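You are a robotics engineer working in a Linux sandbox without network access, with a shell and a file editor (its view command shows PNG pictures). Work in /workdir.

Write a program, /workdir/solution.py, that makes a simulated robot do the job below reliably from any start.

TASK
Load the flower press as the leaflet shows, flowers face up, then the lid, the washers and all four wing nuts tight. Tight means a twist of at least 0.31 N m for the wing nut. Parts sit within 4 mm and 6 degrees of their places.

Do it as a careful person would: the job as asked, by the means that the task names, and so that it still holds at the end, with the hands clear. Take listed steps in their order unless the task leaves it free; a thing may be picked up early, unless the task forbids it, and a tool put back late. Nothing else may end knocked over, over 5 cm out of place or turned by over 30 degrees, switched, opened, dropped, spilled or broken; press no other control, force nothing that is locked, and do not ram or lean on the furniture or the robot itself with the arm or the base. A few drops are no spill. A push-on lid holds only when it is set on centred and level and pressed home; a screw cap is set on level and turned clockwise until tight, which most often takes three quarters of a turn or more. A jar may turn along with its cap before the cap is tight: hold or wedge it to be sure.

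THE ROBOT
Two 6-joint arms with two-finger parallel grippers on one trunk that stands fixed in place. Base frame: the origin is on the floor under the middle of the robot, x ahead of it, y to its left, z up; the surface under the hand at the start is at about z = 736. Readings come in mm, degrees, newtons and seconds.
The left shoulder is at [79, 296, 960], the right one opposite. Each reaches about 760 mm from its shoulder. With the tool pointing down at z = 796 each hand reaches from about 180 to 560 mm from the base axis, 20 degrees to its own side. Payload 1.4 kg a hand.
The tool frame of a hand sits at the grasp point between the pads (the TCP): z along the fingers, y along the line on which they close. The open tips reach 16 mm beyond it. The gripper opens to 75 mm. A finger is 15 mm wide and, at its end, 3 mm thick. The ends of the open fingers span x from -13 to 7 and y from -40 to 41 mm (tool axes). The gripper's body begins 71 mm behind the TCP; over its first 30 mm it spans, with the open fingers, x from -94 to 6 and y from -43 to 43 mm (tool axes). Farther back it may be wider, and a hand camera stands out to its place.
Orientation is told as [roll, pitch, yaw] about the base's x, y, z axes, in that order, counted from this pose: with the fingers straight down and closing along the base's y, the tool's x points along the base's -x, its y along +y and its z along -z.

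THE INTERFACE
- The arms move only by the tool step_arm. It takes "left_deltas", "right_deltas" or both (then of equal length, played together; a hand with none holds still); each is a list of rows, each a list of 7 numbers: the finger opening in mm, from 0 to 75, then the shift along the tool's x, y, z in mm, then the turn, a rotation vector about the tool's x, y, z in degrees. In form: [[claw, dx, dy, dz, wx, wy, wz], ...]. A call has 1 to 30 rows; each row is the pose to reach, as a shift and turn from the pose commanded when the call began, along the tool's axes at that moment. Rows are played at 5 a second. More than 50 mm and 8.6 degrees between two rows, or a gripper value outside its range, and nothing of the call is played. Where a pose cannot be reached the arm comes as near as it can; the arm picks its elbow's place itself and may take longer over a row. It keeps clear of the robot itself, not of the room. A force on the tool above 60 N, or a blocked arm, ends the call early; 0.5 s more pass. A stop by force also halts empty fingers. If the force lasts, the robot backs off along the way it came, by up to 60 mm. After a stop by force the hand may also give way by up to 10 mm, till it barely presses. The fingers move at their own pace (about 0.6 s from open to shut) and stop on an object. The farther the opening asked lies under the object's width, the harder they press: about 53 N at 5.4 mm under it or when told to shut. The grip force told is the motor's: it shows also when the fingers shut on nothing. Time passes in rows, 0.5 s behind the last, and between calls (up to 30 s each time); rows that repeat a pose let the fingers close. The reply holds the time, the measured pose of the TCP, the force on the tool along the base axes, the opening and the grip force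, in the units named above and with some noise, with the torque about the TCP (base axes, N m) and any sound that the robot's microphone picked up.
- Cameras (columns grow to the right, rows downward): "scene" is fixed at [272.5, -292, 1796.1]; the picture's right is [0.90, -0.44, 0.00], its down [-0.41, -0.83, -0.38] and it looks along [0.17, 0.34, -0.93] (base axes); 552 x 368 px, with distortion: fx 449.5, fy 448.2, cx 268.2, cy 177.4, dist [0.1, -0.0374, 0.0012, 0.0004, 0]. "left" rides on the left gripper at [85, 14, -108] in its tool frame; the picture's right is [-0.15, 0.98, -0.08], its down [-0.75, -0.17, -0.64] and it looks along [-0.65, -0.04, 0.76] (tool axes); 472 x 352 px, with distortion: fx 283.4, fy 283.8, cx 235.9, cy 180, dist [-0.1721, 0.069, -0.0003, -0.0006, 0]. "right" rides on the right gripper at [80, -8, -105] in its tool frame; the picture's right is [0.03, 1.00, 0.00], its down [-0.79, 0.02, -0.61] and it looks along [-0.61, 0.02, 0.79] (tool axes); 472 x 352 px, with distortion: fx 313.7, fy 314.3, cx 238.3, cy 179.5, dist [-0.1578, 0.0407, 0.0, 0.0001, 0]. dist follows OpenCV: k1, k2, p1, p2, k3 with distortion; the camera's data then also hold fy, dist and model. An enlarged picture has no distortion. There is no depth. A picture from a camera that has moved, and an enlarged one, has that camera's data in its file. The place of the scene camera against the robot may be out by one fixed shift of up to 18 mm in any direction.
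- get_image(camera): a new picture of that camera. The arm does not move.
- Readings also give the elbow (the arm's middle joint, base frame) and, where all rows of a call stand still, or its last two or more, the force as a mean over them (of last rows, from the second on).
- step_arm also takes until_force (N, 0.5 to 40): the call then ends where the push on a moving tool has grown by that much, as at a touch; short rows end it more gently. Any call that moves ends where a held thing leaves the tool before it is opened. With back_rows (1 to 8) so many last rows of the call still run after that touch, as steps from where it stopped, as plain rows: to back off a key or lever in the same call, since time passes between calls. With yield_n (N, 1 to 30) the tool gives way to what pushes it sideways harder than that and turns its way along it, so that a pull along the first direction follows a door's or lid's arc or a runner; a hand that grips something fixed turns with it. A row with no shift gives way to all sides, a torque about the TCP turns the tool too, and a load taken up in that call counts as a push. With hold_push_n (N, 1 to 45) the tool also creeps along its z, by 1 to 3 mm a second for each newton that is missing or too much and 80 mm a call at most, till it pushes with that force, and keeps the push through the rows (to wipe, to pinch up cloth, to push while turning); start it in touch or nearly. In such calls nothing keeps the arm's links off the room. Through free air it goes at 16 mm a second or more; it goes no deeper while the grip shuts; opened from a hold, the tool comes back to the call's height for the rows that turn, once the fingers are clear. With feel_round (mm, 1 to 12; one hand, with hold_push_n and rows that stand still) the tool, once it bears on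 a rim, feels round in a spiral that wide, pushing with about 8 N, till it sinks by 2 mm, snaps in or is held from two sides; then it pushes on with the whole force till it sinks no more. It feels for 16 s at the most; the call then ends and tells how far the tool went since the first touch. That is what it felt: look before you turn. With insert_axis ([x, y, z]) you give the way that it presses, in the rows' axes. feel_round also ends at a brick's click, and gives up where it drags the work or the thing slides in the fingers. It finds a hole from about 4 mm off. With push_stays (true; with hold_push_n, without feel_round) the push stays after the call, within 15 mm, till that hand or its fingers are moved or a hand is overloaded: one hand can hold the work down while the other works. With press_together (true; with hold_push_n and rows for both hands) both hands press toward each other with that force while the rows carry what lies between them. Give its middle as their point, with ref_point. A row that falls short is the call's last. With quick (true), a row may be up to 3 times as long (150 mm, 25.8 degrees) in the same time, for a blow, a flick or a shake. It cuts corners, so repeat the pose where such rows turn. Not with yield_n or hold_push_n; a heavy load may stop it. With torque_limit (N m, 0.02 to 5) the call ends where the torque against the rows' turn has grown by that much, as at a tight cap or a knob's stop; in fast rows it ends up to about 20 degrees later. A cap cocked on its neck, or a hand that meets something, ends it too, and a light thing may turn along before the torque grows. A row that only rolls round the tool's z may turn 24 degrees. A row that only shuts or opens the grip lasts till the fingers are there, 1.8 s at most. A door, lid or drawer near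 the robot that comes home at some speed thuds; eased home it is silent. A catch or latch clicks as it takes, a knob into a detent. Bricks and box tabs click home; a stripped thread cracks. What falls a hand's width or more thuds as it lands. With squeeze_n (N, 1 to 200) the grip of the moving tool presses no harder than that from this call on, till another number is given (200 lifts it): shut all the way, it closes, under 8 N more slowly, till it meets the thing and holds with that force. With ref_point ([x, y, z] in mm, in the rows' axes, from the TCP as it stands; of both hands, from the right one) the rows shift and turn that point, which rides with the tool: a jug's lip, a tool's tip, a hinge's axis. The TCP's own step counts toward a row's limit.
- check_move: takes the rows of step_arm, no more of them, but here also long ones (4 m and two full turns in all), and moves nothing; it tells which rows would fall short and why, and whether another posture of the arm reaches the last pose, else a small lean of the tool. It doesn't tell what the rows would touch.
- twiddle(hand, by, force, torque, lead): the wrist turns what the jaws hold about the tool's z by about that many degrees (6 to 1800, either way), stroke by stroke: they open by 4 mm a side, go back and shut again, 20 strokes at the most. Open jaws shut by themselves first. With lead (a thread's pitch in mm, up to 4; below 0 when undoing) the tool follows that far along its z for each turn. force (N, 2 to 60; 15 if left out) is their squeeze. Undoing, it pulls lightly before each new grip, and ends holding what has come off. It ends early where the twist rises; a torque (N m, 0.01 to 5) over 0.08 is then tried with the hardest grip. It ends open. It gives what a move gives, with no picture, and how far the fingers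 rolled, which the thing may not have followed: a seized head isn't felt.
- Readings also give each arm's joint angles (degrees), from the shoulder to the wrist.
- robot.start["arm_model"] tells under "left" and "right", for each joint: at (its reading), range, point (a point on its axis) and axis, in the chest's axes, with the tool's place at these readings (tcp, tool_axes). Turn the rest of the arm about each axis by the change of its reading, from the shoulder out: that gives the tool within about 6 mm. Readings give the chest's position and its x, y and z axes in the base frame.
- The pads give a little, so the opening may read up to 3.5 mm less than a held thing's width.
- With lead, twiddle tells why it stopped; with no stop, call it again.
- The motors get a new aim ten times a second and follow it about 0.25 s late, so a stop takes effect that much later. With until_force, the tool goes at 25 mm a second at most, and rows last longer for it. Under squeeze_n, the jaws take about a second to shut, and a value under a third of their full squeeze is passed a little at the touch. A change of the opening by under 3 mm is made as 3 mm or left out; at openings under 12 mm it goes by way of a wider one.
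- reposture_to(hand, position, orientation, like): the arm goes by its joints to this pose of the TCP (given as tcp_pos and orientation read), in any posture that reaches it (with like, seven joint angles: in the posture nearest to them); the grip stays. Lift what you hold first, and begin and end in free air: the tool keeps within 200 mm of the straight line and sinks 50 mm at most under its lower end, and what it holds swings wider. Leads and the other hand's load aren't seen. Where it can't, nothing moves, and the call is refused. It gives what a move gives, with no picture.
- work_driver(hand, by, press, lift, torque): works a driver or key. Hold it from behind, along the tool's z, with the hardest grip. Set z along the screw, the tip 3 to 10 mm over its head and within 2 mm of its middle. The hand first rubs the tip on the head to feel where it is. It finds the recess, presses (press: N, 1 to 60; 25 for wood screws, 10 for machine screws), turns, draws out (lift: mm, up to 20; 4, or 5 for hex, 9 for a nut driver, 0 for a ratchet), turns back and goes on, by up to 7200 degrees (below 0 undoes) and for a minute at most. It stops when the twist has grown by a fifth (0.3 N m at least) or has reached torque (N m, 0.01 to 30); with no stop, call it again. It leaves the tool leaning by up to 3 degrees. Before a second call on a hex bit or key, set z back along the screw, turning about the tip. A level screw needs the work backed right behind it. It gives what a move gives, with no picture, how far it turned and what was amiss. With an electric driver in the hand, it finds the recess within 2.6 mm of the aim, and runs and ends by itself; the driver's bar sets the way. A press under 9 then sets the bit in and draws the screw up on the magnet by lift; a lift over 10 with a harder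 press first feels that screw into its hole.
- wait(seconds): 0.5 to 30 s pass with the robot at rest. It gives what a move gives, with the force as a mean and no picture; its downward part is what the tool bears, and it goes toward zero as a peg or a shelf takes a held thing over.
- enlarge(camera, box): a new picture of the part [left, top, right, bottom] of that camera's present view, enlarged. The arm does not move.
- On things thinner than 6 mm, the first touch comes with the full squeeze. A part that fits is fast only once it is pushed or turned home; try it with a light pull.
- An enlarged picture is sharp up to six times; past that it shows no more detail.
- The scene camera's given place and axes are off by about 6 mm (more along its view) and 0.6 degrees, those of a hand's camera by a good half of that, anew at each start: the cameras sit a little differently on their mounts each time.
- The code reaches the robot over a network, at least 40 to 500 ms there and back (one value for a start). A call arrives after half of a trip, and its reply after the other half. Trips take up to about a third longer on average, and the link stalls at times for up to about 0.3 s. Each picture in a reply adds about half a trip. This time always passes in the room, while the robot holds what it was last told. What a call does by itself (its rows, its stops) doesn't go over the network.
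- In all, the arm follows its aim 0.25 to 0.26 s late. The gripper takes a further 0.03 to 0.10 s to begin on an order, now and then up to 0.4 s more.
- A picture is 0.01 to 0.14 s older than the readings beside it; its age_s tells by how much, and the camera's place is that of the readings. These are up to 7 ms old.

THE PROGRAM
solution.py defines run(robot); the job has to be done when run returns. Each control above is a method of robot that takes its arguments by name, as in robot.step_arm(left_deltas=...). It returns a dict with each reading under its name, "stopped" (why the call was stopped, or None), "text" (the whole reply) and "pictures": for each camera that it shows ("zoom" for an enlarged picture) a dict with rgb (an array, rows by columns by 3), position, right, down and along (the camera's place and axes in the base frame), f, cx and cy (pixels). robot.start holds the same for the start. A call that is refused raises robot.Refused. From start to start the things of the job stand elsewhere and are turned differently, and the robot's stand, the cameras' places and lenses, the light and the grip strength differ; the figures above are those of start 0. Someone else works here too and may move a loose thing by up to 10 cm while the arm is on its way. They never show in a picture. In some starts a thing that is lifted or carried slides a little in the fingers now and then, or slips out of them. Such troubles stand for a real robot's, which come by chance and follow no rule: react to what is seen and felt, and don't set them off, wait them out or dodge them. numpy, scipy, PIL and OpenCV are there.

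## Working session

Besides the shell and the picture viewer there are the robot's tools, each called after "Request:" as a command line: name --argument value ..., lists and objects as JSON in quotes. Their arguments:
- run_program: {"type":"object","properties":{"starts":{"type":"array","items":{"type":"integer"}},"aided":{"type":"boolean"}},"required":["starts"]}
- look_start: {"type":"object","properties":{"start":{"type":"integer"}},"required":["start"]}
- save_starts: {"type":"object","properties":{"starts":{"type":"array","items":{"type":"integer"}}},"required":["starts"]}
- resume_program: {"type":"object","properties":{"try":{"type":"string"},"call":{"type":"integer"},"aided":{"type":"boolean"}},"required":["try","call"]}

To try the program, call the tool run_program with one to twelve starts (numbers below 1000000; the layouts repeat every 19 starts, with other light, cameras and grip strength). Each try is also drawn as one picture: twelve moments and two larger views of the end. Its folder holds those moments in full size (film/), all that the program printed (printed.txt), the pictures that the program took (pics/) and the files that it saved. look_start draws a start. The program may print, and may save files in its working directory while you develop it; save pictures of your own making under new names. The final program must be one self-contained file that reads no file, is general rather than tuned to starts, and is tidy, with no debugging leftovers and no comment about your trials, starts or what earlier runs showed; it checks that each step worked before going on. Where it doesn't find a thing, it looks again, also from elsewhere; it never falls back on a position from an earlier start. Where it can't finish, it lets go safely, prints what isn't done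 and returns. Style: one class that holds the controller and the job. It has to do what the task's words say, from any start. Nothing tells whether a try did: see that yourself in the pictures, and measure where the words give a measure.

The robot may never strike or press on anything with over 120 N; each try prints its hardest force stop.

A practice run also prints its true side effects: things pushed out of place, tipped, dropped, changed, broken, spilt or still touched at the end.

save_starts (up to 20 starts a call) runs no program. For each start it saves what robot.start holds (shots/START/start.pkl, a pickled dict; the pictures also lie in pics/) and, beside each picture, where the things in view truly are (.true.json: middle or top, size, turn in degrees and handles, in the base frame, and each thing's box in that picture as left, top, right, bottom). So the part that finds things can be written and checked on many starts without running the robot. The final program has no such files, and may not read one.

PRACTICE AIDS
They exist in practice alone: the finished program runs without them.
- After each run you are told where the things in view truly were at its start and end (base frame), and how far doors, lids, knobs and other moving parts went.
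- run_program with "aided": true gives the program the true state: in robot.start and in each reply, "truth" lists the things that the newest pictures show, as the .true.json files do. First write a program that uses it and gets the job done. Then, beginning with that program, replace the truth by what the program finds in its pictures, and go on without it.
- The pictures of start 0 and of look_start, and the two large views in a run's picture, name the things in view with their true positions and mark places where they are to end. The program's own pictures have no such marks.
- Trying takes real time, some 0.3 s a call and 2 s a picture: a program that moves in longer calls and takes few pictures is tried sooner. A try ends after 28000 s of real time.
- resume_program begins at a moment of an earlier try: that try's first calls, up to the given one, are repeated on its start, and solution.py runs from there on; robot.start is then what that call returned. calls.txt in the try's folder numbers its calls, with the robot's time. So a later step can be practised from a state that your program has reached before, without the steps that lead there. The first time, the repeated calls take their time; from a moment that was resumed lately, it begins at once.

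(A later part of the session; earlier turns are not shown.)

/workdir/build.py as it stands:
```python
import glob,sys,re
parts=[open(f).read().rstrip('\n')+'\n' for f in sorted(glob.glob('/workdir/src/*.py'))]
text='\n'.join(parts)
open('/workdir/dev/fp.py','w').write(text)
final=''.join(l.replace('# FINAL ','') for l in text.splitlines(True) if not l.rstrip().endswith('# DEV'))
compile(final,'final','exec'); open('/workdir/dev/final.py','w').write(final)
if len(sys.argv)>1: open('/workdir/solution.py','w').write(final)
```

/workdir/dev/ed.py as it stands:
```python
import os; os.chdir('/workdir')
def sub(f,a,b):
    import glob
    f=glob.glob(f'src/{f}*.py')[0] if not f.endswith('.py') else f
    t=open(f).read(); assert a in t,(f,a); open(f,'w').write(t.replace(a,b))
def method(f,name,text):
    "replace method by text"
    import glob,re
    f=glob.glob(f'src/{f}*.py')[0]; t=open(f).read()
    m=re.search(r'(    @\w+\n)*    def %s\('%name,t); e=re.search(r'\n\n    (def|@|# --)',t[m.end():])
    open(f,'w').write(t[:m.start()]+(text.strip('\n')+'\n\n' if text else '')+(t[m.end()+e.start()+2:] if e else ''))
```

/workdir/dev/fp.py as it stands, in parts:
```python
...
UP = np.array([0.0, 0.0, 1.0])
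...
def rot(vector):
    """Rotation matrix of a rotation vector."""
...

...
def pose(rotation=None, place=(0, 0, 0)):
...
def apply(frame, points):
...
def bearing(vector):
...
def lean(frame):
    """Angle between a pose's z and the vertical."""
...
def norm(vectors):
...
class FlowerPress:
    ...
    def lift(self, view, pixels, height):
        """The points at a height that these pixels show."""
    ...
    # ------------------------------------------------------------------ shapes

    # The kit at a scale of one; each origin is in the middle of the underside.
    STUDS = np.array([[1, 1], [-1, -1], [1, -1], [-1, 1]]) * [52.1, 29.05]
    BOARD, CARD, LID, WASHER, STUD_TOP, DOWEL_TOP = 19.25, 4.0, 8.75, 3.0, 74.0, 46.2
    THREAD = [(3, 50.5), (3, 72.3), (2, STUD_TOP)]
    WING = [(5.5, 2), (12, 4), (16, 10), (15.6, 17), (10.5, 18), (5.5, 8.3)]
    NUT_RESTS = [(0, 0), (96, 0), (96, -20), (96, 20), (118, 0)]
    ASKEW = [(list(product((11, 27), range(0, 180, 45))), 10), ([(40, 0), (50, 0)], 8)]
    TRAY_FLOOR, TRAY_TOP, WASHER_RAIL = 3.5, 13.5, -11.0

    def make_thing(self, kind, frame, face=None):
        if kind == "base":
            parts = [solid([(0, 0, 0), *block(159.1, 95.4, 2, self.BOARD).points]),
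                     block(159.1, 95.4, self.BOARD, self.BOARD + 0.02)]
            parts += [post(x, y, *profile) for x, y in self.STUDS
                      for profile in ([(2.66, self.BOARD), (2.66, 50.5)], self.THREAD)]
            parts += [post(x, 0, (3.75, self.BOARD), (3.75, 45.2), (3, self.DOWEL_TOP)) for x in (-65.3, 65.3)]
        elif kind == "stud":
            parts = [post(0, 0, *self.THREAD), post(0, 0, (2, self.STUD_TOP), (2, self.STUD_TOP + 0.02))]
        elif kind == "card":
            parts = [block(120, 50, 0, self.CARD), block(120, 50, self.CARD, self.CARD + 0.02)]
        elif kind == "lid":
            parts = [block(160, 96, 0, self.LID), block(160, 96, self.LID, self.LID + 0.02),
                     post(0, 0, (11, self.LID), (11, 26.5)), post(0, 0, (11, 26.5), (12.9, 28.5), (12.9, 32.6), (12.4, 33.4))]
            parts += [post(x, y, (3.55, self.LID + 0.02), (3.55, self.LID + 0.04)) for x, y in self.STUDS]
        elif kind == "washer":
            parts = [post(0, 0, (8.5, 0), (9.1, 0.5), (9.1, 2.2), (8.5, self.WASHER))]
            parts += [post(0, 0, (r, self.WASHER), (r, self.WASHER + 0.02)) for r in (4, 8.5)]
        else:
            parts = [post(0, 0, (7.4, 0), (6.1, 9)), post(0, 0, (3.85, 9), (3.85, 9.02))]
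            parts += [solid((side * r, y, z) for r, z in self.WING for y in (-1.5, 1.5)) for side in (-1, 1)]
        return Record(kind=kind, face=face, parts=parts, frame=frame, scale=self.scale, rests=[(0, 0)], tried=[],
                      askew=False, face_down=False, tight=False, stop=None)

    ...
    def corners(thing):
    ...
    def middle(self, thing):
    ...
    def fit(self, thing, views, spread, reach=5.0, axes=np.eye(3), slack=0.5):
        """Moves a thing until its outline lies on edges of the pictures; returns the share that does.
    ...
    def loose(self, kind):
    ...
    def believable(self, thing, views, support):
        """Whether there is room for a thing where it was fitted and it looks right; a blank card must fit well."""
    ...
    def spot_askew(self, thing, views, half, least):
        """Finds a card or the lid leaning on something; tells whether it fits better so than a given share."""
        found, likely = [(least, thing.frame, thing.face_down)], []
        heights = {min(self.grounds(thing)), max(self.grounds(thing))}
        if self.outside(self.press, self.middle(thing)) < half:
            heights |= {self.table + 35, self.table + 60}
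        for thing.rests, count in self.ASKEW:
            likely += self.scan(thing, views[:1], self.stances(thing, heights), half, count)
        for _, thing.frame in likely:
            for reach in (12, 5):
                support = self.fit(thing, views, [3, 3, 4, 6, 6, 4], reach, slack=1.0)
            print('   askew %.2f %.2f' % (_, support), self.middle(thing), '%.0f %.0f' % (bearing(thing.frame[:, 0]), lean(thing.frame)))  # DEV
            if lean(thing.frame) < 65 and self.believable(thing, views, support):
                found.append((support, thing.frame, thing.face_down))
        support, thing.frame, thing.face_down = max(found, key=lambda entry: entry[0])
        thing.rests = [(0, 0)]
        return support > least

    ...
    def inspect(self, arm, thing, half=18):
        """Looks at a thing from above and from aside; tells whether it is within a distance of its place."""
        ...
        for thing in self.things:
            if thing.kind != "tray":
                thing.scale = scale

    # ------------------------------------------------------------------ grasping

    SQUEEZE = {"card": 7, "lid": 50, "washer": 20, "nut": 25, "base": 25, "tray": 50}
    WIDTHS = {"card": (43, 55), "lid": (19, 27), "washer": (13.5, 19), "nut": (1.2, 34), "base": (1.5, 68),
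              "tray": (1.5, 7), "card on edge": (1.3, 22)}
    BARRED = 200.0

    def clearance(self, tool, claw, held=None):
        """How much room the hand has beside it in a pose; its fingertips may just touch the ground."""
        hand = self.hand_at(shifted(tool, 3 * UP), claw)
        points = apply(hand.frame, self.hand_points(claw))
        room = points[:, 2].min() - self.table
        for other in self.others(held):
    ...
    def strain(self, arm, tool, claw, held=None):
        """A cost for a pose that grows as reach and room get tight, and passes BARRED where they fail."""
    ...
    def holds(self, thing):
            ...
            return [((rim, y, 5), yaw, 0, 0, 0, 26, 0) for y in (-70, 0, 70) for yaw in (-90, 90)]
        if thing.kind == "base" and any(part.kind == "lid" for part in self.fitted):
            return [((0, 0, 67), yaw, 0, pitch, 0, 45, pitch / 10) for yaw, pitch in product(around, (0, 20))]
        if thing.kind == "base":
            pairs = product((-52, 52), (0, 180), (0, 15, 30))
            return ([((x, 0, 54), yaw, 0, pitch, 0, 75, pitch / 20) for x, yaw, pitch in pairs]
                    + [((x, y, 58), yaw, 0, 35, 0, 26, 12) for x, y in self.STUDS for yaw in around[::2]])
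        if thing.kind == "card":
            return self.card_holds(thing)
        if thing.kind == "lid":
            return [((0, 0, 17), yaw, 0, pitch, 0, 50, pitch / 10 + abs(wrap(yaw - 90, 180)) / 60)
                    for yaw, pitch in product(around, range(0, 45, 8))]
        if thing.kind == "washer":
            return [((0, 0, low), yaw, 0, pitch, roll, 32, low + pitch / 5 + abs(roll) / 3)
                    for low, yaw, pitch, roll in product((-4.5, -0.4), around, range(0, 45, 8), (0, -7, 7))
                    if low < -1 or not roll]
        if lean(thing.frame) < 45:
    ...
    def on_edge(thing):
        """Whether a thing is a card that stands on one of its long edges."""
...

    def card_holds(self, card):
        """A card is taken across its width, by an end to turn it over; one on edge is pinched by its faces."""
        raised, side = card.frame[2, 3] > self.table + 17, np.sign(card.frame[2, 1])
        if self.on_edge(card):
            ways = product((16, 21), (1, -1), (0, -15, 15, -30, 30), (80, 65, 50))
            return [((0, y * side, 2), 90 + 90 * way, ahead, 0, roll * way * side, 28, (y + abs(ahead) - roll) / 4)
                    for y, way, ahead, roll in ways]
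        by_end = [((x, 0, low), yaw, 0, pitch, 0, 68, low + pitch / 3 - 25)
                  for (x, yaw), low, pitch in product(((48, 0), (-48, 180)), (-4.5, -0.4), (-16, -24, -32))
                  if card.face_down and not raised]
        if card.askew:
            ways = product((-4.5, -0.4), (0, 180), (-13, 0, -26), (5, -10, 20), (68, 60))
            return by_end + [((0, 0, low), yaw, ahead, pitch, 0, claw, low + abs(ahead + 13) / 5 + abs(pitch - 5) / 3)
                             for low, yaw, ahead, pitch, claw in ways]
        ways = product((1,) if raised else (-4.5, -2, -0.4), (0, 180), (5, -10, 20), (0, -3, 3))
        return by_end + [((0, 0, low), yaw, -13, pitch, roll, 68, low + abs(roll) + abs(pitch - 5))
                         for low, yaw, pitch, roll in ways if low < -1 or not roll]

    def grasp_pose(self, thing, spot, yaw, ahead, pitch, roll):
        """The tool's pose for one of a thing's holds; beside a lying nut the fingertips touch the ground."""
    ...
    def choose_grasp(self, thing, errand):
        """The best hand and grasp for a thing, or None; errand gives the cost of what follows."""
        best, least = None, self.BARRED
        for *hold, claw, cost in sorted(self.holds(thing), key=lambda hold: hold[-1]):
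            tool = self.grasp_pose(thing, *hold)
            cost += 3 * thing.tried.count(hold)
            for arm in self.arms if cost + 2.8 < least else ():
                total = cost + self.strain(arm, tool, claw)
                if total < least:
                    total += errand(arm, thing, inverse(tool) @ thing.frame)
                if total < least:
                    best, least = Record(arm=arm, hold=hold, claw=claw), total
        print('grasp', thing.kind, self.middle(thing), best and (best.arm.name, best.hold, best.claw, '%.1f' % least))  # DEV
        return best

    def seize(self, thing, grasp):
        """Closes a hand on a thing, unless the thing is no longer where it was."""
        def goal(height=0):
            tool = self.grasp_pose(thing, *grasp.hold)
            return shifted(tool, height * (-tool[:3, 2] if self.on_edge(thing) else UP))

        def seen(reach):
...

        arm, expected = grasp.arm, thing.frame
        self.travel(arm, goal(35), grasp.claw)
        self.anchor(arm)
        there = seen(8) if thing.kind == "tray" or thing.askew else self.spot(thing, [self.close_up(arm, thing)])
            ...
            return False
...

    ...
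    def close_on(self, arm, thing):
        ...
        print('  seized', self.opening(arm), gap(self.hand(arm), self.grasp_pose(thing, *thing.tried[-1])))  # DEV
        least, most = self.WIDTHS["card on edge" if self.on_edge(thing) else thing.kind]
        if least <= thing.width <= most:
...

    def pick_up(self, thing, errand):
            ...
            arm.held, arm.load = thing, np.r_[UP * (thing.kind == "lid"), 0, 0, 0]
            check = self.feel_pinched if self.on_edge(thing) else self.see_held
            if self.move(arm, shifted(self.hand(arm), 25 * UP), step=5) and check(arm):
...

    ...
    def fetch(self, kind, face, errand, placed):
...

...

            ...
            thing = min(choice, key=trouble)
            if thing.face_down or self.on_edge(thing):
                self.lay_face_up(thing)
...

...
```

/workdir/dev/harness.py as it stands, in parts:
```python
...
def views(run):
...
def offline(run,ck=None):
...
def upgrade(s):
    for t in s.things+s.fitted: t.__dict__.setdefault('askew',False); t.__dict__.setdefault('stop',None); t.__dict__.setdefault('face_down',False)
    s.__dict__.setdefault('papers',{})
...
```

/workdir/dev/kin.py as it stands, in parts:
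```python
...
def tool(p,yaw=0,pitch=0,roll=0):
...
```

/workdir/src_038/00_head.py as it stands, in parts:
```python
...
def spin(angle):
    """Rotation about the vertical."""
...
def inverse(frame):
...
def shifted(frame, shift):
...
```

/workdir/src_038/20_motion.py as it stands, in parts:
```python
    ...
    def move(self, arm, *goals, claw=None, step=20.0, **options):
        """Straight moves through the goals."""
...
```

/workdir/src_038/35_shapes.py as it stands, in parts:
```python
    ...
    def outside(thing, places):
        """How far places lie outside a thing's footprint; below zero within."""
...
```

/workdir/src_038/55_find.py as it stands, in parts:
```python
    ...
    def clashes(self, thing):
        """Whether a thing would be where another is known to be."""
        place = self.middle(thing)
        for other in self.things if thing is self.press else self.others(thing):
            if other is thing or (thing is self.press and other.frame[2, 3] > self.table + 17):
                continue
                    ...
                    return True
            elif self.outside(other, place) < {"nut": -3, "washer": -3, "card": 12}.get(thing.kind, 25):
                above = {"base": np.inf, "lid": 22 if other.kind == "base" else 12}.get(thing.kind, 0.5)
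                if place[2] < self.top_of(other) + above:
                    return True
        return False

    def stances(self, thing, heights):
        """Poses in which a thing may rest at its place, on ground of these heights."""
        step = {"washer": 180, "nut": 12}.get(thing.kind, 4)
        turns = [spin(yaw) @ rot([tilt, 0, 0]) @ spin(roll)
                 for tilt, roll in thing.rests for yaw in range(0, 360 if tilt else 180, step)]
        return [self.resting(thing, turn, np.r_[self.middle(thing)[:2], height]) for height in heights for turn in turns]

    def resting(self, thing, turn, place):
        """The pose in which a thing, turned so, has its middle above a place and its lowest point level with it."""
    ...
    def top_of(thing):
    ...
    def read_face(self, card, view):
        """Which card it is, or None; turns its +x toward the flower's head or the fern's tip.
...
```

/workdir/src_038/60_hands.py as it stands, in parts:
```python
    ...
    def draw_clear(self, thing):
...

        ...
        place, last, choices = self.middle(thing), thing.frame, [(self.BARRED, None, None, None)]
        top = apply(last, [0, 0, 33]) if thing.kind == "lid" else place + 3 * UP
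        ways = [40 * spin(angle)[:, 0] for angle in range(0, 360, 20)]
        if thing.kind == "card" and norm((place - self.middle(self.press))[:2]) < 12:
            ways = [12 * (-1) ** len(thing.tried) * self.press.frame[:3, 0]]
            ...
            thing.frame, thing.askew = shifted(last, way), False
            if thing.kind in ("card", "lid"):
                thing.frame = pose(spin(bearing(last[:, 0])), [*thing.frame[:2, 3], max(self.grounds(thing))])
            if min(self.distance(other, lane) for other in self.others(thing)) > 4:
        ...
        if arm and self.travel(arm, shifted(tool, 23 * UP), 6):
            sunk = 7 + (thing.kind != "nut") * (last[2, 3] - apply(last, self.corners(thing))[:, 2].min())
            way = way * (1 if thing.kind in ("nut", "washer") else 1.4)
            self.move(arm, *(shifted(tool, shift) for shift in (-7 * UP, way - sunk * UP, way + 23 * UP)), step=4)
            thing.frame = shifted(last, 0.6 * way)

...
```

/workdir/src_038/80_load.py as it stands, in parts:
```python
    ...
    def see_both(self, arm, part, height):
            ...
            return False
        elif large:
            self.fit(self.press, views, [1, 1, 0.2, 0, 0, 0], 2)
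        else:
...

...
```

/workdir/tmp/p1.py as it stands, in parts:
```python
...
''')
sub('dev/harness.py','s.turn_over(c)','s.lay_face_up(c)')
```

```bash
cd /workdir; cat > tmp/p3.py <<'E'
import sys; sys.path.insert(0,'/workdir/dev')
from ed import *
sub('35','''    ASKEW = [(list(product((11, 27), range(0, 180, 45))), 10), ([(40, 0), (50, 0)], 8)]''',
'''    ASKEW = [(list(product((11, 27), range(0, 180, 45))), 10), ([(38, 0), (50, 0), (66, 0)], 8), ([(38, 90), (50, 90)], 5)]''')
sub('35','''askew=False, face_down=False, tight''','''askew=False, face_down=False, pinched=False, tight''')
sub('55','''            if lean(thing.frame) < 65 and self.believable(thing, views, support):
''','''            sunk = self.table - apply(thing.frame, self.corners(thing))[:, 2].min()
            if sunk < 6 and lean(thing.frame) < (78 if support > 0.83 else 35) and self.believable(thing, views, support):
''')
method('60','on_edge','')
method('60','card_holds','''
    def card_holds(self, card):
        """A card is taken across its width, by an end to turn it over; a raised edge may be pinched by its faces."""
        raised, side = card.frame[2, 3] > self.table + 17, np.sign(card.frame[2, 1])
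        holds = [((x, 0, low), yaw, 0, pitch, 0, 68, low + pitch / 3 - 25)
                 for (x, yaw), low, pitch in product(((48, 0), (-48, 180)), (-4.5, -0.4), (-16, -24, -32))
                 if card.face_down and not raised]
        if abs(card.frame[2, 1]) > 0.35:
            ways = product((16, 21), (1, -1), (0, -15, 15, -30, 30, -40, 40), (80, 65, 50))
            holds += [((0, y * side, 2), 90 + 90 * way, ahead, 0, roll * way * side, 28, (y + abs(ahead) / 2 - roll) / 4)
                      for y, way, ahead, roll in ways]
        if card.askew:
            ways = product((-4.5, -0.4), (0, 180), (-13, 0, -26, 13, -39), (5, -10, 20, -25, 35), (68, 60))
            return holds + [((0, 0, low), yaw, ahead, pitch, 0, claw, low + abs(ahead + 13) / 5 + abs(pitch - 5) / 3)
                            for low, yaw, ahead, pitch, claw in ways]
        ways = product((1,) if raised else (-4.5, -2, -0.4), (0, 180), (5, -10, 20), (0, -3, 3))
        return holds + [((0, 0, low), yaw, -13, pitch, roll, 68, low + abs(roll) + abs(pitch - 5))
                        for low, yaw, pitch, roll in ways if low < -1 or not roll]
''')
sub('60','''self.WIDTHS["card on edge" if self.on_edge(thing) else thing.kind]''','''self.WIDTHS["pinched" if thing.pinched else thing.kind]''')
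sub('60','''"card on edge": (1.3, 22)''','''"pinched": (1.3, 22)''')
sub('60','''-tool[:3, 2] if self.on_edge(thing) else UP''','''-tool[:3, 2] if thing.pinched else UP''')
sub('60','''self.feel_pinched if self.on_edge(thing) else''','''self.feel_pinched if thing.pinched else''')
sub('60','''        arm, expected = grasp.arm, thing.frame
''','''        arm, expected = grasp.arm, thing.frame
        thing.pinched = thing.kind == "card" and grasp.claw < self.WIDTHS["card"][0]
''')
sub('60','''thing.face_down or self.on_edge(thing):''','''thing.face_down or (kind == "card" and lean(thing.frame) > 20):''')
sub('60','''                total = cost + self.strain(arm, tool, claw)
                if total < least:
''','''                total = cost + self.strain(arm, tool, claw)
                if total < least and thing.askew:
                    total += 2 * self.BARRED * any(self.clearance(tool, claw - way, thing) < 2 for way in (8, 16))
                if total < least:
''')
sub('dev/harness.py',"t.__dict__.setdefault('face_down',False)","t.__dict__.setdefault('face_down',False); t.__dict__.setdefault('pinched',False)")
E
python3 tmp/p3.py; python3 build.py; grep -n on_edge dev/fp.py; cat > tmp/i6.py <<'E'
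import sys,re,time,io,contextlib,glob; sys.path.insert(0,'/workdir/dev'); sys.path.insert(0,'/workdir/tmp')
from harness import *
C={48:('spacer',(330,85)),41:('spacer',(388,55)),43:('pansy',(382,11)),44:('pansy',(369,20)),39:('spacer',(376,20)),46:('spacer',(360,99)),50:('fern',(350,125)),51:('spacer',(332,35))}
for k in map(int,sys.argv[1:]):
    face,at=C[k]; run=f'038_start{k}'; V=views(run)
    ck=sorted(int(f.split('_')[-1][:-4]) for f in glob.glob(f'/workdir/runs/{run}/ck_*'))[-2]
    s=offline(run,ck); N=[n for n in V if n>ck+12]
    N=[n for n in N if 340<V[n].f<700 and norm(s.lift(V[n],[236,176],775)[:2]-at)<75][:2]
    c=[c for c in s.loose('card') if c.face==face][0]
    c.frame=pose(s.press.frame,[*s.lift(V[N[0]],[236,176],775)[:2],800]); vs=iter([V[n] for n in N]); s.peer=lambda *a:True; s.close_up=lambda *a:next(vs)
    t=time.time(); f0=c.frame[:2,3]; o=io.StringIO()
    with contextlib.redirect_stdout(o): ok=s.inspect(s.left,c,50)
    print(run,N,f0,ok,s.middle(c),'%.0f %.0f'%(bearing(c.frame[:,0]),lean(c.frame)),c.askew,c.face_down,'%.0f s'%(time.time()-t),[(t['centre'],t['yaw'],t['tilt']) for t in V[N[0]].truth if face in t['name'] and t['tilt']%180>3])
    if not ok: print(*sorted([l for l in o.getvalue().split('\n') if 'askew' in l],key=lambda l:l.split()[2])[-3:],sep='\n'); continue
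    t=time.time(); g=s.choose_grasp(c,lambda *a:0); print('   %.1f s'%(time.time()-t))
E
(python3 tmp/i6.py 48 41 43 44 > tmp/a.txt 2>&1 &  python3 tmp/i6.py 39 46 50 51 > tmp/b.txt 2>&1; wait); cat tmp/a.txt tmp/b.txt
```

```text
038_start48 [226, 228] [324.31  31.82] False [324.31  31.82 801.98] 63 0 False False 28 s [([339.0, 88.0, 754.0], 18.0, 27)]
   askew 0.39 0.51 [340.23   9.03 824.43] 63 8
   askew 0.42 0.53 [321.94 -10.78 780.63] -117 5
   askew 0.35 0.77 [316.67  11.11 745.07] 63 70
038_start41 [376, 378] [351.4  38.4] True [313.93  -9.28 770.8 ] 55 0 False False 25 s [([388.0, 55.0, 777.0], -141.0, 36)]
grasp card [313.93  -9.28 770.8 ] ('right', [(0, 0, 1), 0, -13, 5, 0], 68, '4.3')
   0.0 s
038_start43 [398, 400] [370.32   6.67] True [382.18  11.77 788.38] 31 29 True False 27 s [([376.0, 12.0, 788.0], 31.0, 29)]
grasp card [382.18  11.77 788.38] ('left', [(0, np.float64(16.0), 2), 0, 15, 0, np.float64(-80.0)], 28, '-11.2')
   0.1 s
038_start44 [416, 418] [353.82  31.5 ] True [370.14  25.36 788.17] -143 31 True False 27 s [([375.0, 21.0, 787.0], -143.0, 31)]
grasp card [370.14  25.36 788.17] ('left', [(0, np.float64(-16.0), 2), 180, 15, 0, np.float64(-80.0)], 28, '-10.8')
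   0.1 s
038_start39 [560, 562] [374.8   28.15] True [373.24  26.35 791.02] 59 10 True False 28 s [([375.0, 16.0, 789.0], 58.0, 10), ([315.0, 30.0, 759.0], 52.0, 32)]
grasp card [373.24  26.35 791.02] ('left', [(0, 0, -4.5), 180, -39, 5, 0], 68, '3.5')
   0.2 s
038_start46 [487, 489] [380.35  94.83] False [380.35  94.83 801.98] 55 0 False False 20 s [([360.0, 99.0, 760.0], -178.0, 36)]
   askew 0.57 0.83 [361.    89.61 761.24] -179 32
   askew 0.62 0.83 [360.99  89.61 761.28] -179 32
   askew 0.50 0.84 [360.45  89.83 762.64] -179 33
038_start50 [537, 539] [350.9  127.54] True [352.48 121.31 790.46] -160 54 True False 25 s [([350.0, 125.0, 792.0], -159.0, 54)]
grasp card [352.48 121.31 790.46] ('left', [(0, 0, -4.5), 180, -13, 5, 0], 68, '0.9')
   0.1 s
038_start51 [402, 404] [317.41  32.58] False [317.41  32.58 801.86] 55 0 False False 28 s [([332.0, 35.0, 786.0], -118.0, 69)]
   askew 0.46 0.93 [329.79  20.39 763.5 ] 55 2
   askew 0.56 0.94 [329.76  20.46 763.54] 55 3
   askew 0.52 0.94 [329.69  20.48 763.55] 55 3
```

```bash
cd /workdir; cat > tmp/p4.py <<'E'
import sys; sys.path.insert(0,'/workdir/dev')
from ed import *
sub('55','''                if place[2] < self.top_of(other) + above:
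                    return True
        return False
''','''                if place[2] < self.top_of(other) + above:
                    return True
        return thing.kind == "card" and lean(thing.frame) < 30 and self.pierced(thing)

    def pierced(self, card):
        """Whether a stud would pass through a card."""
        if not self.press:
            return False
        rods = np.array([(x, y, z) for x, y in self.STUDS for z in range(20, 68, 2)]) * self.scale
        local = apply(inverse(card.frame) @ self.press.frame, rods)
        return (np.abs(local - 2 * UP) < [53, 18, 2]).all(1).any()
''')
E
python3 tmp/p4.py; python3 build.py; cat >> tmp/i6.py <<'E'
if k==46:
    c.frame=s.resting(c,spin(-179)@rot([-32,0,0]),np.array([361,89.6,746.]))
    for sg in (1,-1):
        c.frame=s.resting(c,spin(-179)@rot([sg*34,0,0]),np.array([361,89.6,746.]))
        for r in (12,5): sup=s.fit(c,[V[n] for n in N],[3,3,4,6,6,4],r,slack=1.)
        print(sup,s.middle(c),lean(c.frame),s.clashes(c),s.outside(s.press,s.middle(c)),[(s.read_face(c,V[n]),s.dbg) for n in N])
E
(python3 tmp/i6.py 41 51 > tmp/a.txt 2>&1 &  python3 tmp/i6.py 39 46 > tmp/b.txt 2>&1; wait); cat tmp/a.txt tmp/b.txt
```

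```text
038_start41 [376, 378] [351.4  38.4] True [392.99  51.34 780.03] -141 35 True False 28 s [([388.0, 55.0, 777.0], -141.0, 36)]
grasp card [392.99  51.34 780.03] ('left', [(0, 0, -4.5), 180, 0, 5, 0], 68, '2.3')
   0.1 s
038_start51 [402, 404] [317.41  32.58] False [317.41  32.58 801.86] 55 0 False False 27 s [([332.0, 35.0, 786.0], -118.0, 69)]
   askew 0.46 0.93 [329.79  20.39 763.5 ] 55 2
   askew 0.56 0.94 [329.76  20.46 763.54] 55 3
   askew 0.52 0.94 [329.69  20.48 763.55] 55 3
038_start39 [560, 562] [374.8   28.15] True [373.24  26.35 791.02] 59 10 True False 27 s [([375.0, 16.0, 789.0], 58.0, 10), ([315.0, 30.0, 759.0], 52.0, 32)]
grasp card [373.24  26.35 791.02] ('left', [(0, 0, -4.5), 180, -39, 5, 0], 68, '3.5')
   0.2 s
038_start46 [487, 489] [380.35  94.83] False [380.35  94.83 801.98] 55 0 False False 20 s [([360.0, 99.0, 760.0], -178.0, 36)]
   askew 0.57 0.83 [361.    89.61 761.24] -179 32
   askew 0.62 0.83 [360.99  89.61 761.28] -179 32
   askew 0.50 0.84 [360.45  89.83 762.64] -179 33
0.8336001201588701 [360.99  89.61 761.27] 32.21434325854443 True 11.345945353118438 [('spacer', (np.float32(0.19876939), np.float32(0.19828193), np.float32(0.01924963), np.float32(1.3746883), 1)), ('spacer', (np.float32(0.22058035), np.float32(0.19893493), np.float32(0.01890184), np.float32(1.2800889), -1))]
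0.6764509404256576 [361.73  86.94 756.74] 4.319495294040559 True 9.589586255324278 [('spacer', (np.float32(0.17624138), np.float32(0.19520625), np.float32(0.09157573), np.float32(12.163835), -1)), ('spacer', (np.float32(0.22311623), np.float32(0.19928482), np.float32(0.020097114), np.float32(2.5976765), 1))]
```

```bash
cd /workdir; cat > tmp/p5.py <<'E'
import sys; sys.path.insert(0,'/workdir/dev')
from ed import *
sub('55','''        place = self.middle(thing)
        for other in self.things if''','''        place = self.middle(thing)
        room = {"nut": -3, "washer": -3, "card": max(12 - lean(thing.frame) / 2, 0)}.get(thing.kind, 25)
        for other in self.things if''')
sub('55','''< {"nut": -3, "washer": -3, "card": 12}.get(thing.kind, 25):''','''< room:''')
sub('60','''            sunk = 7 + (thing.kind != "nut") * (last[2, 3] - apply(last, self.corners(thing))[:, 2].min())
            way = way * (1 if thing.kind in ("nut", "washer") else 1.4)
            self.move(arm, *(shifted(tool, shift) for shift in (-7 * UP, way - sunk * UP, way + 23 * UP)), step=4)
''','''            first = then = -7 * UP
            if large:
                way, first = 1.4 * way, -11 * UP
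                then = first - UP * (last[2, 3] - apply(last, self.corners(thing))[:, 2].min())
            self.move(arm, *(shifted(tool, shift) for shift in (first, way + then, way + 23 * UP)), step=4)
''')
sub('60','''            if thing.kind in ("card", "lid"):
                thing.frame = pose(spin(bearing(last''','''            if large:
                thing.frame = pose(spin(bearing(last''')
sub('60','''        top = apply(last, [0, 0, 33]) if thing.kind == "lid" else place + 3 * UP
''','''        top = apply(last, [0, 0, 33]) if thing.kind == "lid" else place + 3 * UP
        large = thing.kind in ("card", "lid")
''')
E
python3 tmp/p5.py; python3 build.py; sed -i '/^if k==46/,$d' tmp/i6.py; sed -i 's/48:(.spacer.,(330,85))/48:("spacer",(330,125))/' tmp/i6.py; (python3 tmp/i6.py 48 > tmp/a.txt 2>&1 &  python3 tmp/i6.py 46 > tmp/b.txt 2>&1; wait); cat tmp/a.txt tmp/b.txt; python3 tmp/h4.py 2>&1 | grep -v '^grasp' | tail; cat src/85_screw.py; cat build.py
```

```text
038_start48 [230, 232] [325.25  79.49] True [325.65  91.27 757.3 ] 18 24 True False 20 s [([339.0, 88.0, 754.0], 18.0, 27)]
grasp card [325.65  91.27 757.3 ] ('left', [(0, np.float64(-21.0), 2), 180, 15, 0, np.float64(-50.0)], 28, '-1.0')
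   0.2 s
038_start46 [487, 489] [380.35  94.83] True [360.45  89.83 762.64] -179 33 True False 20 s [([360.0, 99.0, 760.0], -178.0, 36)]
grasp card [360.45  89.83 762.64] ('right', [(0, np.float64(21.0), 2), 180, 15, 0, np.float64(50.0)], 28, '-2.1')
   0.2 s
034_start41 True [346.8   -2.66 782.87] 49.53874565781311 39.57907619055895 True False 24.446078777313232
034_start44 True [293.47  25.09 756.39] -123.87717081322766 23.02562654217544 True False 18.562217473983765
034_start51 True [339.54 200.06 752.85] -146.46279422881912 6.322491926344002 True True 14.157543659210205
    # ------------------------------------------------------------------ turning the nuts

    STARTED, SNUG = 65.0, 60.3  # height of a nut when set on its stud, and just short of its washer
    WEIGHT = 13.0  # N with which the turning hand holds the press down
    TIGHT = 0.88  # N m to be read at the end: the reading includes the friction of the wrist and of the washer

    def see_nut(self, arm, nut):
        """Measures a nut's turn, and its height against the stud's tip; tells whether it is on the stud."""
        nut.frame = self.press.frame @ nut.seat
        view, found = self.close_up(arm, nut, 6), []
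        for yaw in sorted(range(-90, 90, 15), key=abs):
            nut.frame = self.press.frame @ nut.seat @ pose(spin(yaw))
            found.append((self.fit(nut, [view], [1, 1, 0, 0, 0, 6], 3), nut.frame))
            if found[-1][0] > 0.82:
                break
        support, nut.frame = max(found, key=lambda pair: pair[0])
        if support < 0.68 or not self.looks_right(nut, view):
            print('   no nut %.2f' % support)  # DEV
            return False
        seen, stud = nut.frame, self.make_thing("stud", self.press.frame @ pose(None, nut.seat[:3, 3] * [1, 1, 0]))
        nut.seat = pose(inverse(self.press.frame) @ seen, np.minimum(nut.seat[:3, 3], self.STARTED * self.scale))
        nut.frame = self.press.frame @ nut.seat
        if self.fit(stud, [view], [0.7, 0.7, 0, 0, 0, 0], 1.5) < 0.5:
            print('   no tip')  # DEV
            return False
        ray = seen[:3, 3] + 9 * UP - view.frame[:3, 3]
        nut.frame = shifted(seen, ray * ((stud.frame - seen)[:2, 3] @ ray[:2]) / (ray[:2] @ ray[:2]))
        seat = inverse(self.press.frame) @ nut.frame
        print('   nut %.2f' % support, seat[:3, 3] / self.scale, '%.1f' % bearing(seat[:, 0]), 'press', self.press.frame[:3, 3], '%.1f' % bearing(self.press.frame[:, 0]), self.n)  # DEV
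        if norm(self.STUDS * self.scale - seat[:2, 3]).min() > 3:
            return False
        nut.seat = seat
        return True

    def astride(self, nut, yaw, height=0):
        """The tool's pose with a finger on either side of a nut's hub."""
        return self.aimed(apply(self.press.frame, nut.seat[:3, 3]) + height * UP, yaw, point=(0, 0, 18.5))

    def sweep(self, arm, nut):
        """The yaws from which and to which a hand can turn a nut."""
        def limit(step):
            yaws = bearing(self.press.frame[:3, 3] - arm.shoulder) + step * np.arange(60)
            return next((yaw for yaw in yaws if self.solve(arm, self.astride(nut, yaw + step))[1] < 6), yaws[0])

        return limit(3), limit(-3)

    def wind(self, arm, start, goal, pace):
        """Link angles along a straight move in which the hand turns the way that its wrist allows."""
        facing = bearing(goal[:3, 3] - arm.shoulder)
        turn = wrap(bearing(-start[:, 0]) - facing) - wrap(bearing(-goal[:, 0]) - facing)
        back = np.r_[(start - goal)[:3, 3], 0, 0, turn]
        shares = np.linspace(1, 0, int(np.abs(back).max() / pace) + 2)[1:]
        return [self.solve(arm, nudged(goal, back * share))[0] for share in shares]

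    def bracing(self, arm):
        """The tool's pose with shut fingers beside the end of the press, which then cannot turn along with a nut."""
        frame = self.press.frame @ pose(spin(90 - 90 * arm.side * np.sign(self.press.frame[1, 0])))
        place = apply(frame, np.array([58, -48, 56]) * self.scale - [0, 4.5, 0])
        slant = np.clip(wrap((83 if arm is self.left else -58) - bearing(frame[:, 0])), -45, -3)
        return self.aimed(place, bearing(frame[:, 0]) + slant, -50, point=(7, 0, 16))

    def yielding(self, arm):
        """The way in which a hand's end of the press goes when the press turns along with a nut."""
        return -self.press.frame[:3, 1] * arm.side * np.sign(self.press.frame[1, 0])

    def brace(self, arm):
        goal = self.bracing(arm)
        if norm(gap(goal, self.hand(arm))[:3]) > 15:
            self.travel(arm, shifted(goal, 12 * self.yielding(arm)), 0)
        if norm(gap(goal, self.hand(arm))[:3]) > 3:
            self.move(arm, goal, step=3)

    def arm_for(self, nut):
        return self.left if nut.seat[0, 3] * self.press.frame[1, 0] > 0 else self.right

    def can_turn(self, nut, braced):
        """Whether the press stands so that a nut can be given half a turn, if need be against the other hand."""
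        arm, other = self.arm_for(nut), self.other(self.arm_for(nut))
        crosswise = abs(wrap(bearing(self.press.frame[:, 0]) - 100, 180)) < 23
        if braced and not (crosswise and self.solve(other, self.bracing(other))[1] > 3):
            return False
        return np.subtract(*self.sweep(arm, nut)) > 192

    def hover(self, nut, braced):
        """Winds an open hand back above a nut and looks; returns the arm and the yaws of its next stroke,
        or None if no nut is there."""
        for _ in range(6):
            if not self.can_turn(nut, braced):
                self.shift_press(self.turning_site(), lambda: self.can_turn(nut, braced))
            arm = self.arm_for(nut)
            if braced:
                self.brace(self.other(arm))
            elif not self.other(arm).parked:
                self.park(self.other(arm))
            most, last = self.sweep(arm, nut)
            wings = most + 15 - (most + 15 - bearing((self.press.frame @ nut.seat)[:, 0])) % 180
            here, above = self.hand(arm), self.astride(nut, min(wings, most), 20)
            if norm(gap(above, here)[:2]) < 75 and lean(here) > 170:
                lifted = shifted(here, UP * (above - here)[2, 3])
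                self.drive(arm, self.line(arm, here, lifted, 10) + self.wind(arm, lifted, above, 20), 42)
            else:
                self.cross(arm, above, 42)
                self.anchor(arm)
            if not (self.see_press(arm) and self.see_nut(arm, nut)):
                self.find_press()
                continue
            wings += wrap(bearing(nut.frame[:, 0]) - wings, 180)
            if wings < most + 18 and norm(gap(self.astride(nut, min(wings, most), 20), above)) < 12:
                return arm, min(wings, most), last
        self.fitted = [part for part in self.fitted if part is not nut]
        return None

    def take_hub(self, arm, nut, yaw):
        """Grips a nut across its hub; tells whether the fingers are as far apart as the hub is wide."""
        self.move(arm, self.astride(nut, yaw, 17), self.astride(nut, yaw), step=6)
        self.settle(arm, self.astride(nut, yaw), (0, 0, 14), within=1.0, angle=2, tries=3)
        self.grip(arm, 0, squeeze_n=200)
        print('  hub', self.opening(arm), '%.0f' % yaw, self.n)  # DEV
        return 11 < self.opening(arm) / self.scale < 15.5

    def turn_to(self, arm, nut, yaw, pace):
        """Turns the gripped nut until the hand is at a yaw; returns the twist that is felt then."""
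        self.drive(arm, self.wind(arm, self.hand(arm), self.astride(nut, yaw), pace))
        nut.seat = pose(spin(yaw - bearing(self.press.frame[:, 0])), nut.seat[:3, 3])
        print('   turned %.0f' % yaw, gap(self.astride(nut, yaw), self.hand(arm)), self.opening(arm), self.ft(arm), self.hand(self.other(arm))[:2, 3])  # DEV
        return self.now[arm.name + "_ft_torque"][2]

    def bear(self, arm, weight, twist=0.0):
        """Lets the hand on a nut hold the press down, and take up a twist together with the hand that braces."""
        push, rows = self.yielding(self.other(arm)) * twist / 0.12, {}
        arm.load, self.other(arm).load = np.r_[push - weight * UP, -twist * UP], np.r_[-push, 0, 0, 0]
        for each in self.arms:
            aim = self.chain(each, np.clip(each.q + self.friction(each, each.q)[1], *(each.range + [0.3, -0.3]).T))[0]
            tools = [nudged(each.aim, gap(aim, each.aim) * share) for share in (0.35, 0.7, 1)]
            rows[each.name + "_deltas"] = [self.row(each, each.claw, tool) for tool in tools]
            each.aim = aim
        self.play(quick=True, **rows)

    def run_down(self, nut):
        """Screws a nut down until it is about to meet its washer."""
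        for _ in range(30):
            stroke, twist = self.hover(nut, braced=False), 0.0
            if not stroke or nut.seat[2, 3] < self.SNUG * self.scale:
                return
            arm, first, last = stroke
            if self.take_hub(arm, nut, first):
                self.bear(arm, self.WEIGHT)
                twist = self.turn_to(arm, nut, last, 13)
                self.bear(arm, 0)
            self.grip(arm, 42, 2)
            if twist > 0.22:
                return
        raise RuntimeError("a wing nut does not go down its stud")

    def tighten(self, nut):
        """Turns a nut on in ever shorter steps, until it is down on its washer and its twist counts as tight."""
        peak, stops = 0.0 if nut.stop is None else 0.3, 0
        for _ in range(16):
            stroke = self.hover(nut, braced=True)
            if not stroke:
                return
            arm, yaw, last = stroke
            if self.take_hub(arm, nut, yaw):
                while yaw > last and peak < self.TIGHT:
                    if not arm.load.any() or peak - 0.2 > -arm.load[5]:
                        self.bear(arm, self.WEIGHT, max(peak - 0.12, 0))
                    yaw = max(last, yaw - np.clip(43 - 70 * peak, 6, 43))
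                    peak = max(peak, self.turn_to(arm, nut, yaw, 7))
                    self.tell(arm, nut)  # DEV
                self.bear(arm, 0)
            self.grip(arm, 42, 2)
            if peak >= self.TIGHT:
                nut.tight = nut.seat[2, 3] < (self.SNUG + 0.7 + stops) * self.scale
                peak, stops = 0.3, stops + 1
                if nut.tight or stops > 2:
                    return self.note_stop(arm, nut)
        raise RuntimeError("a wing nut does not get tight")

    def note_stop(self, arm, nut):
        """Notes how far a nut has been turned; its wings trail the fingers by a little at most."""
        self.move(arm, shifted(self.hand(arm), 20 * UP), step=10)
        nut.seat = nut.seat @ pose(spin(20))
        seen = self.see_press(arm) and self.see_nut(arm, nut)
        fingers = bearing((inverse(self.press.frame) @ self.hand(arm))[:, 0])
        trail = wrap(bearing(nut.seat[:, 0]) - fingers, 180)
        nut.stop = fingers + (trail if seen and -10 < trail < 32 else 24)
        print('  stop', seen, '%.1f' % trail)  # DEV

    def check_nuts(self):
        """Looks whether the tightened nuts have stayed as they were; one that has not counts as slack again."""
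        arm = min(self.arms, key=lambda arm: arm.claw)
        unseen = [nut for nut in self.on_press("nut") if nut.tight]
        for yaw in (0, 90, 45):
            if unseen:
                self.peer(arm, self.middle(self.press) + 20 * UP, 220, yaw, 24)
                if not self.see_press(arm):
                    self.find_press()
                unseen = [nut for nut in unseen if not self.see_nut(arm, nut)]
        for nut in self.on_press("nut"):
            print('  check', nut.tight, nut.tight and '%.1f' % wrap(bearing(nut.seat[:, 0]) - nut.stop, 180), len(unseen))  # DEV
            if nut.tight:
                nut.tight = -25 < wrap(bearing(nut.seat[:, 0]) - nut.stop, 180) < 5
        for nut in unseen:
            nut.tight = False

import glob,sys,re
parts=[open(f).read().rstrip('\n')+'\n' for f in sorted(glob.glob('/workdir/src/*.py'))]
text='\n'.join(parts)
open('/workdir/dev/fp.py','w').write(text)
final=''.join(l.replace('# FINAL ','') for l in text.splitlines(True) if not l.rstrip().endswith('# DEV'))
compile(final,'final','exec'); open('/workdir/dev/final.py','w').write(final)
if len(sys.argv)>1: open('/workdir/solution.py','w').write(final)
```

```bash
cd /workdir && cp -r src src_039 && python3 build.py x && wc solution.py && awk 'length>125{print FILENAME": "FNR": "length}' solution.py && cat build.py
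```

```text
  2361  15829 129959 solution.py
solution.py: 558: 126
import glob,sys,re
parts=[open(f).read().rstrip('\n')+'\n' for f in sorted(glob.glob('/workdir/src/*.py'))]
text='\n'.join(parts)
open('/workdir/dev/fp.py','w').write(text)
final=''.join(l.replace('# FINAL ','') for l in text.splitlines(True) if not l.rstrip().endswith('# DEV'))
compile(final,'final','exec'); open('/workdir/dev/final.py','w').write(final)
if len(sys.argv)>1: open('/workdir/solution.py','w').write(final)
```

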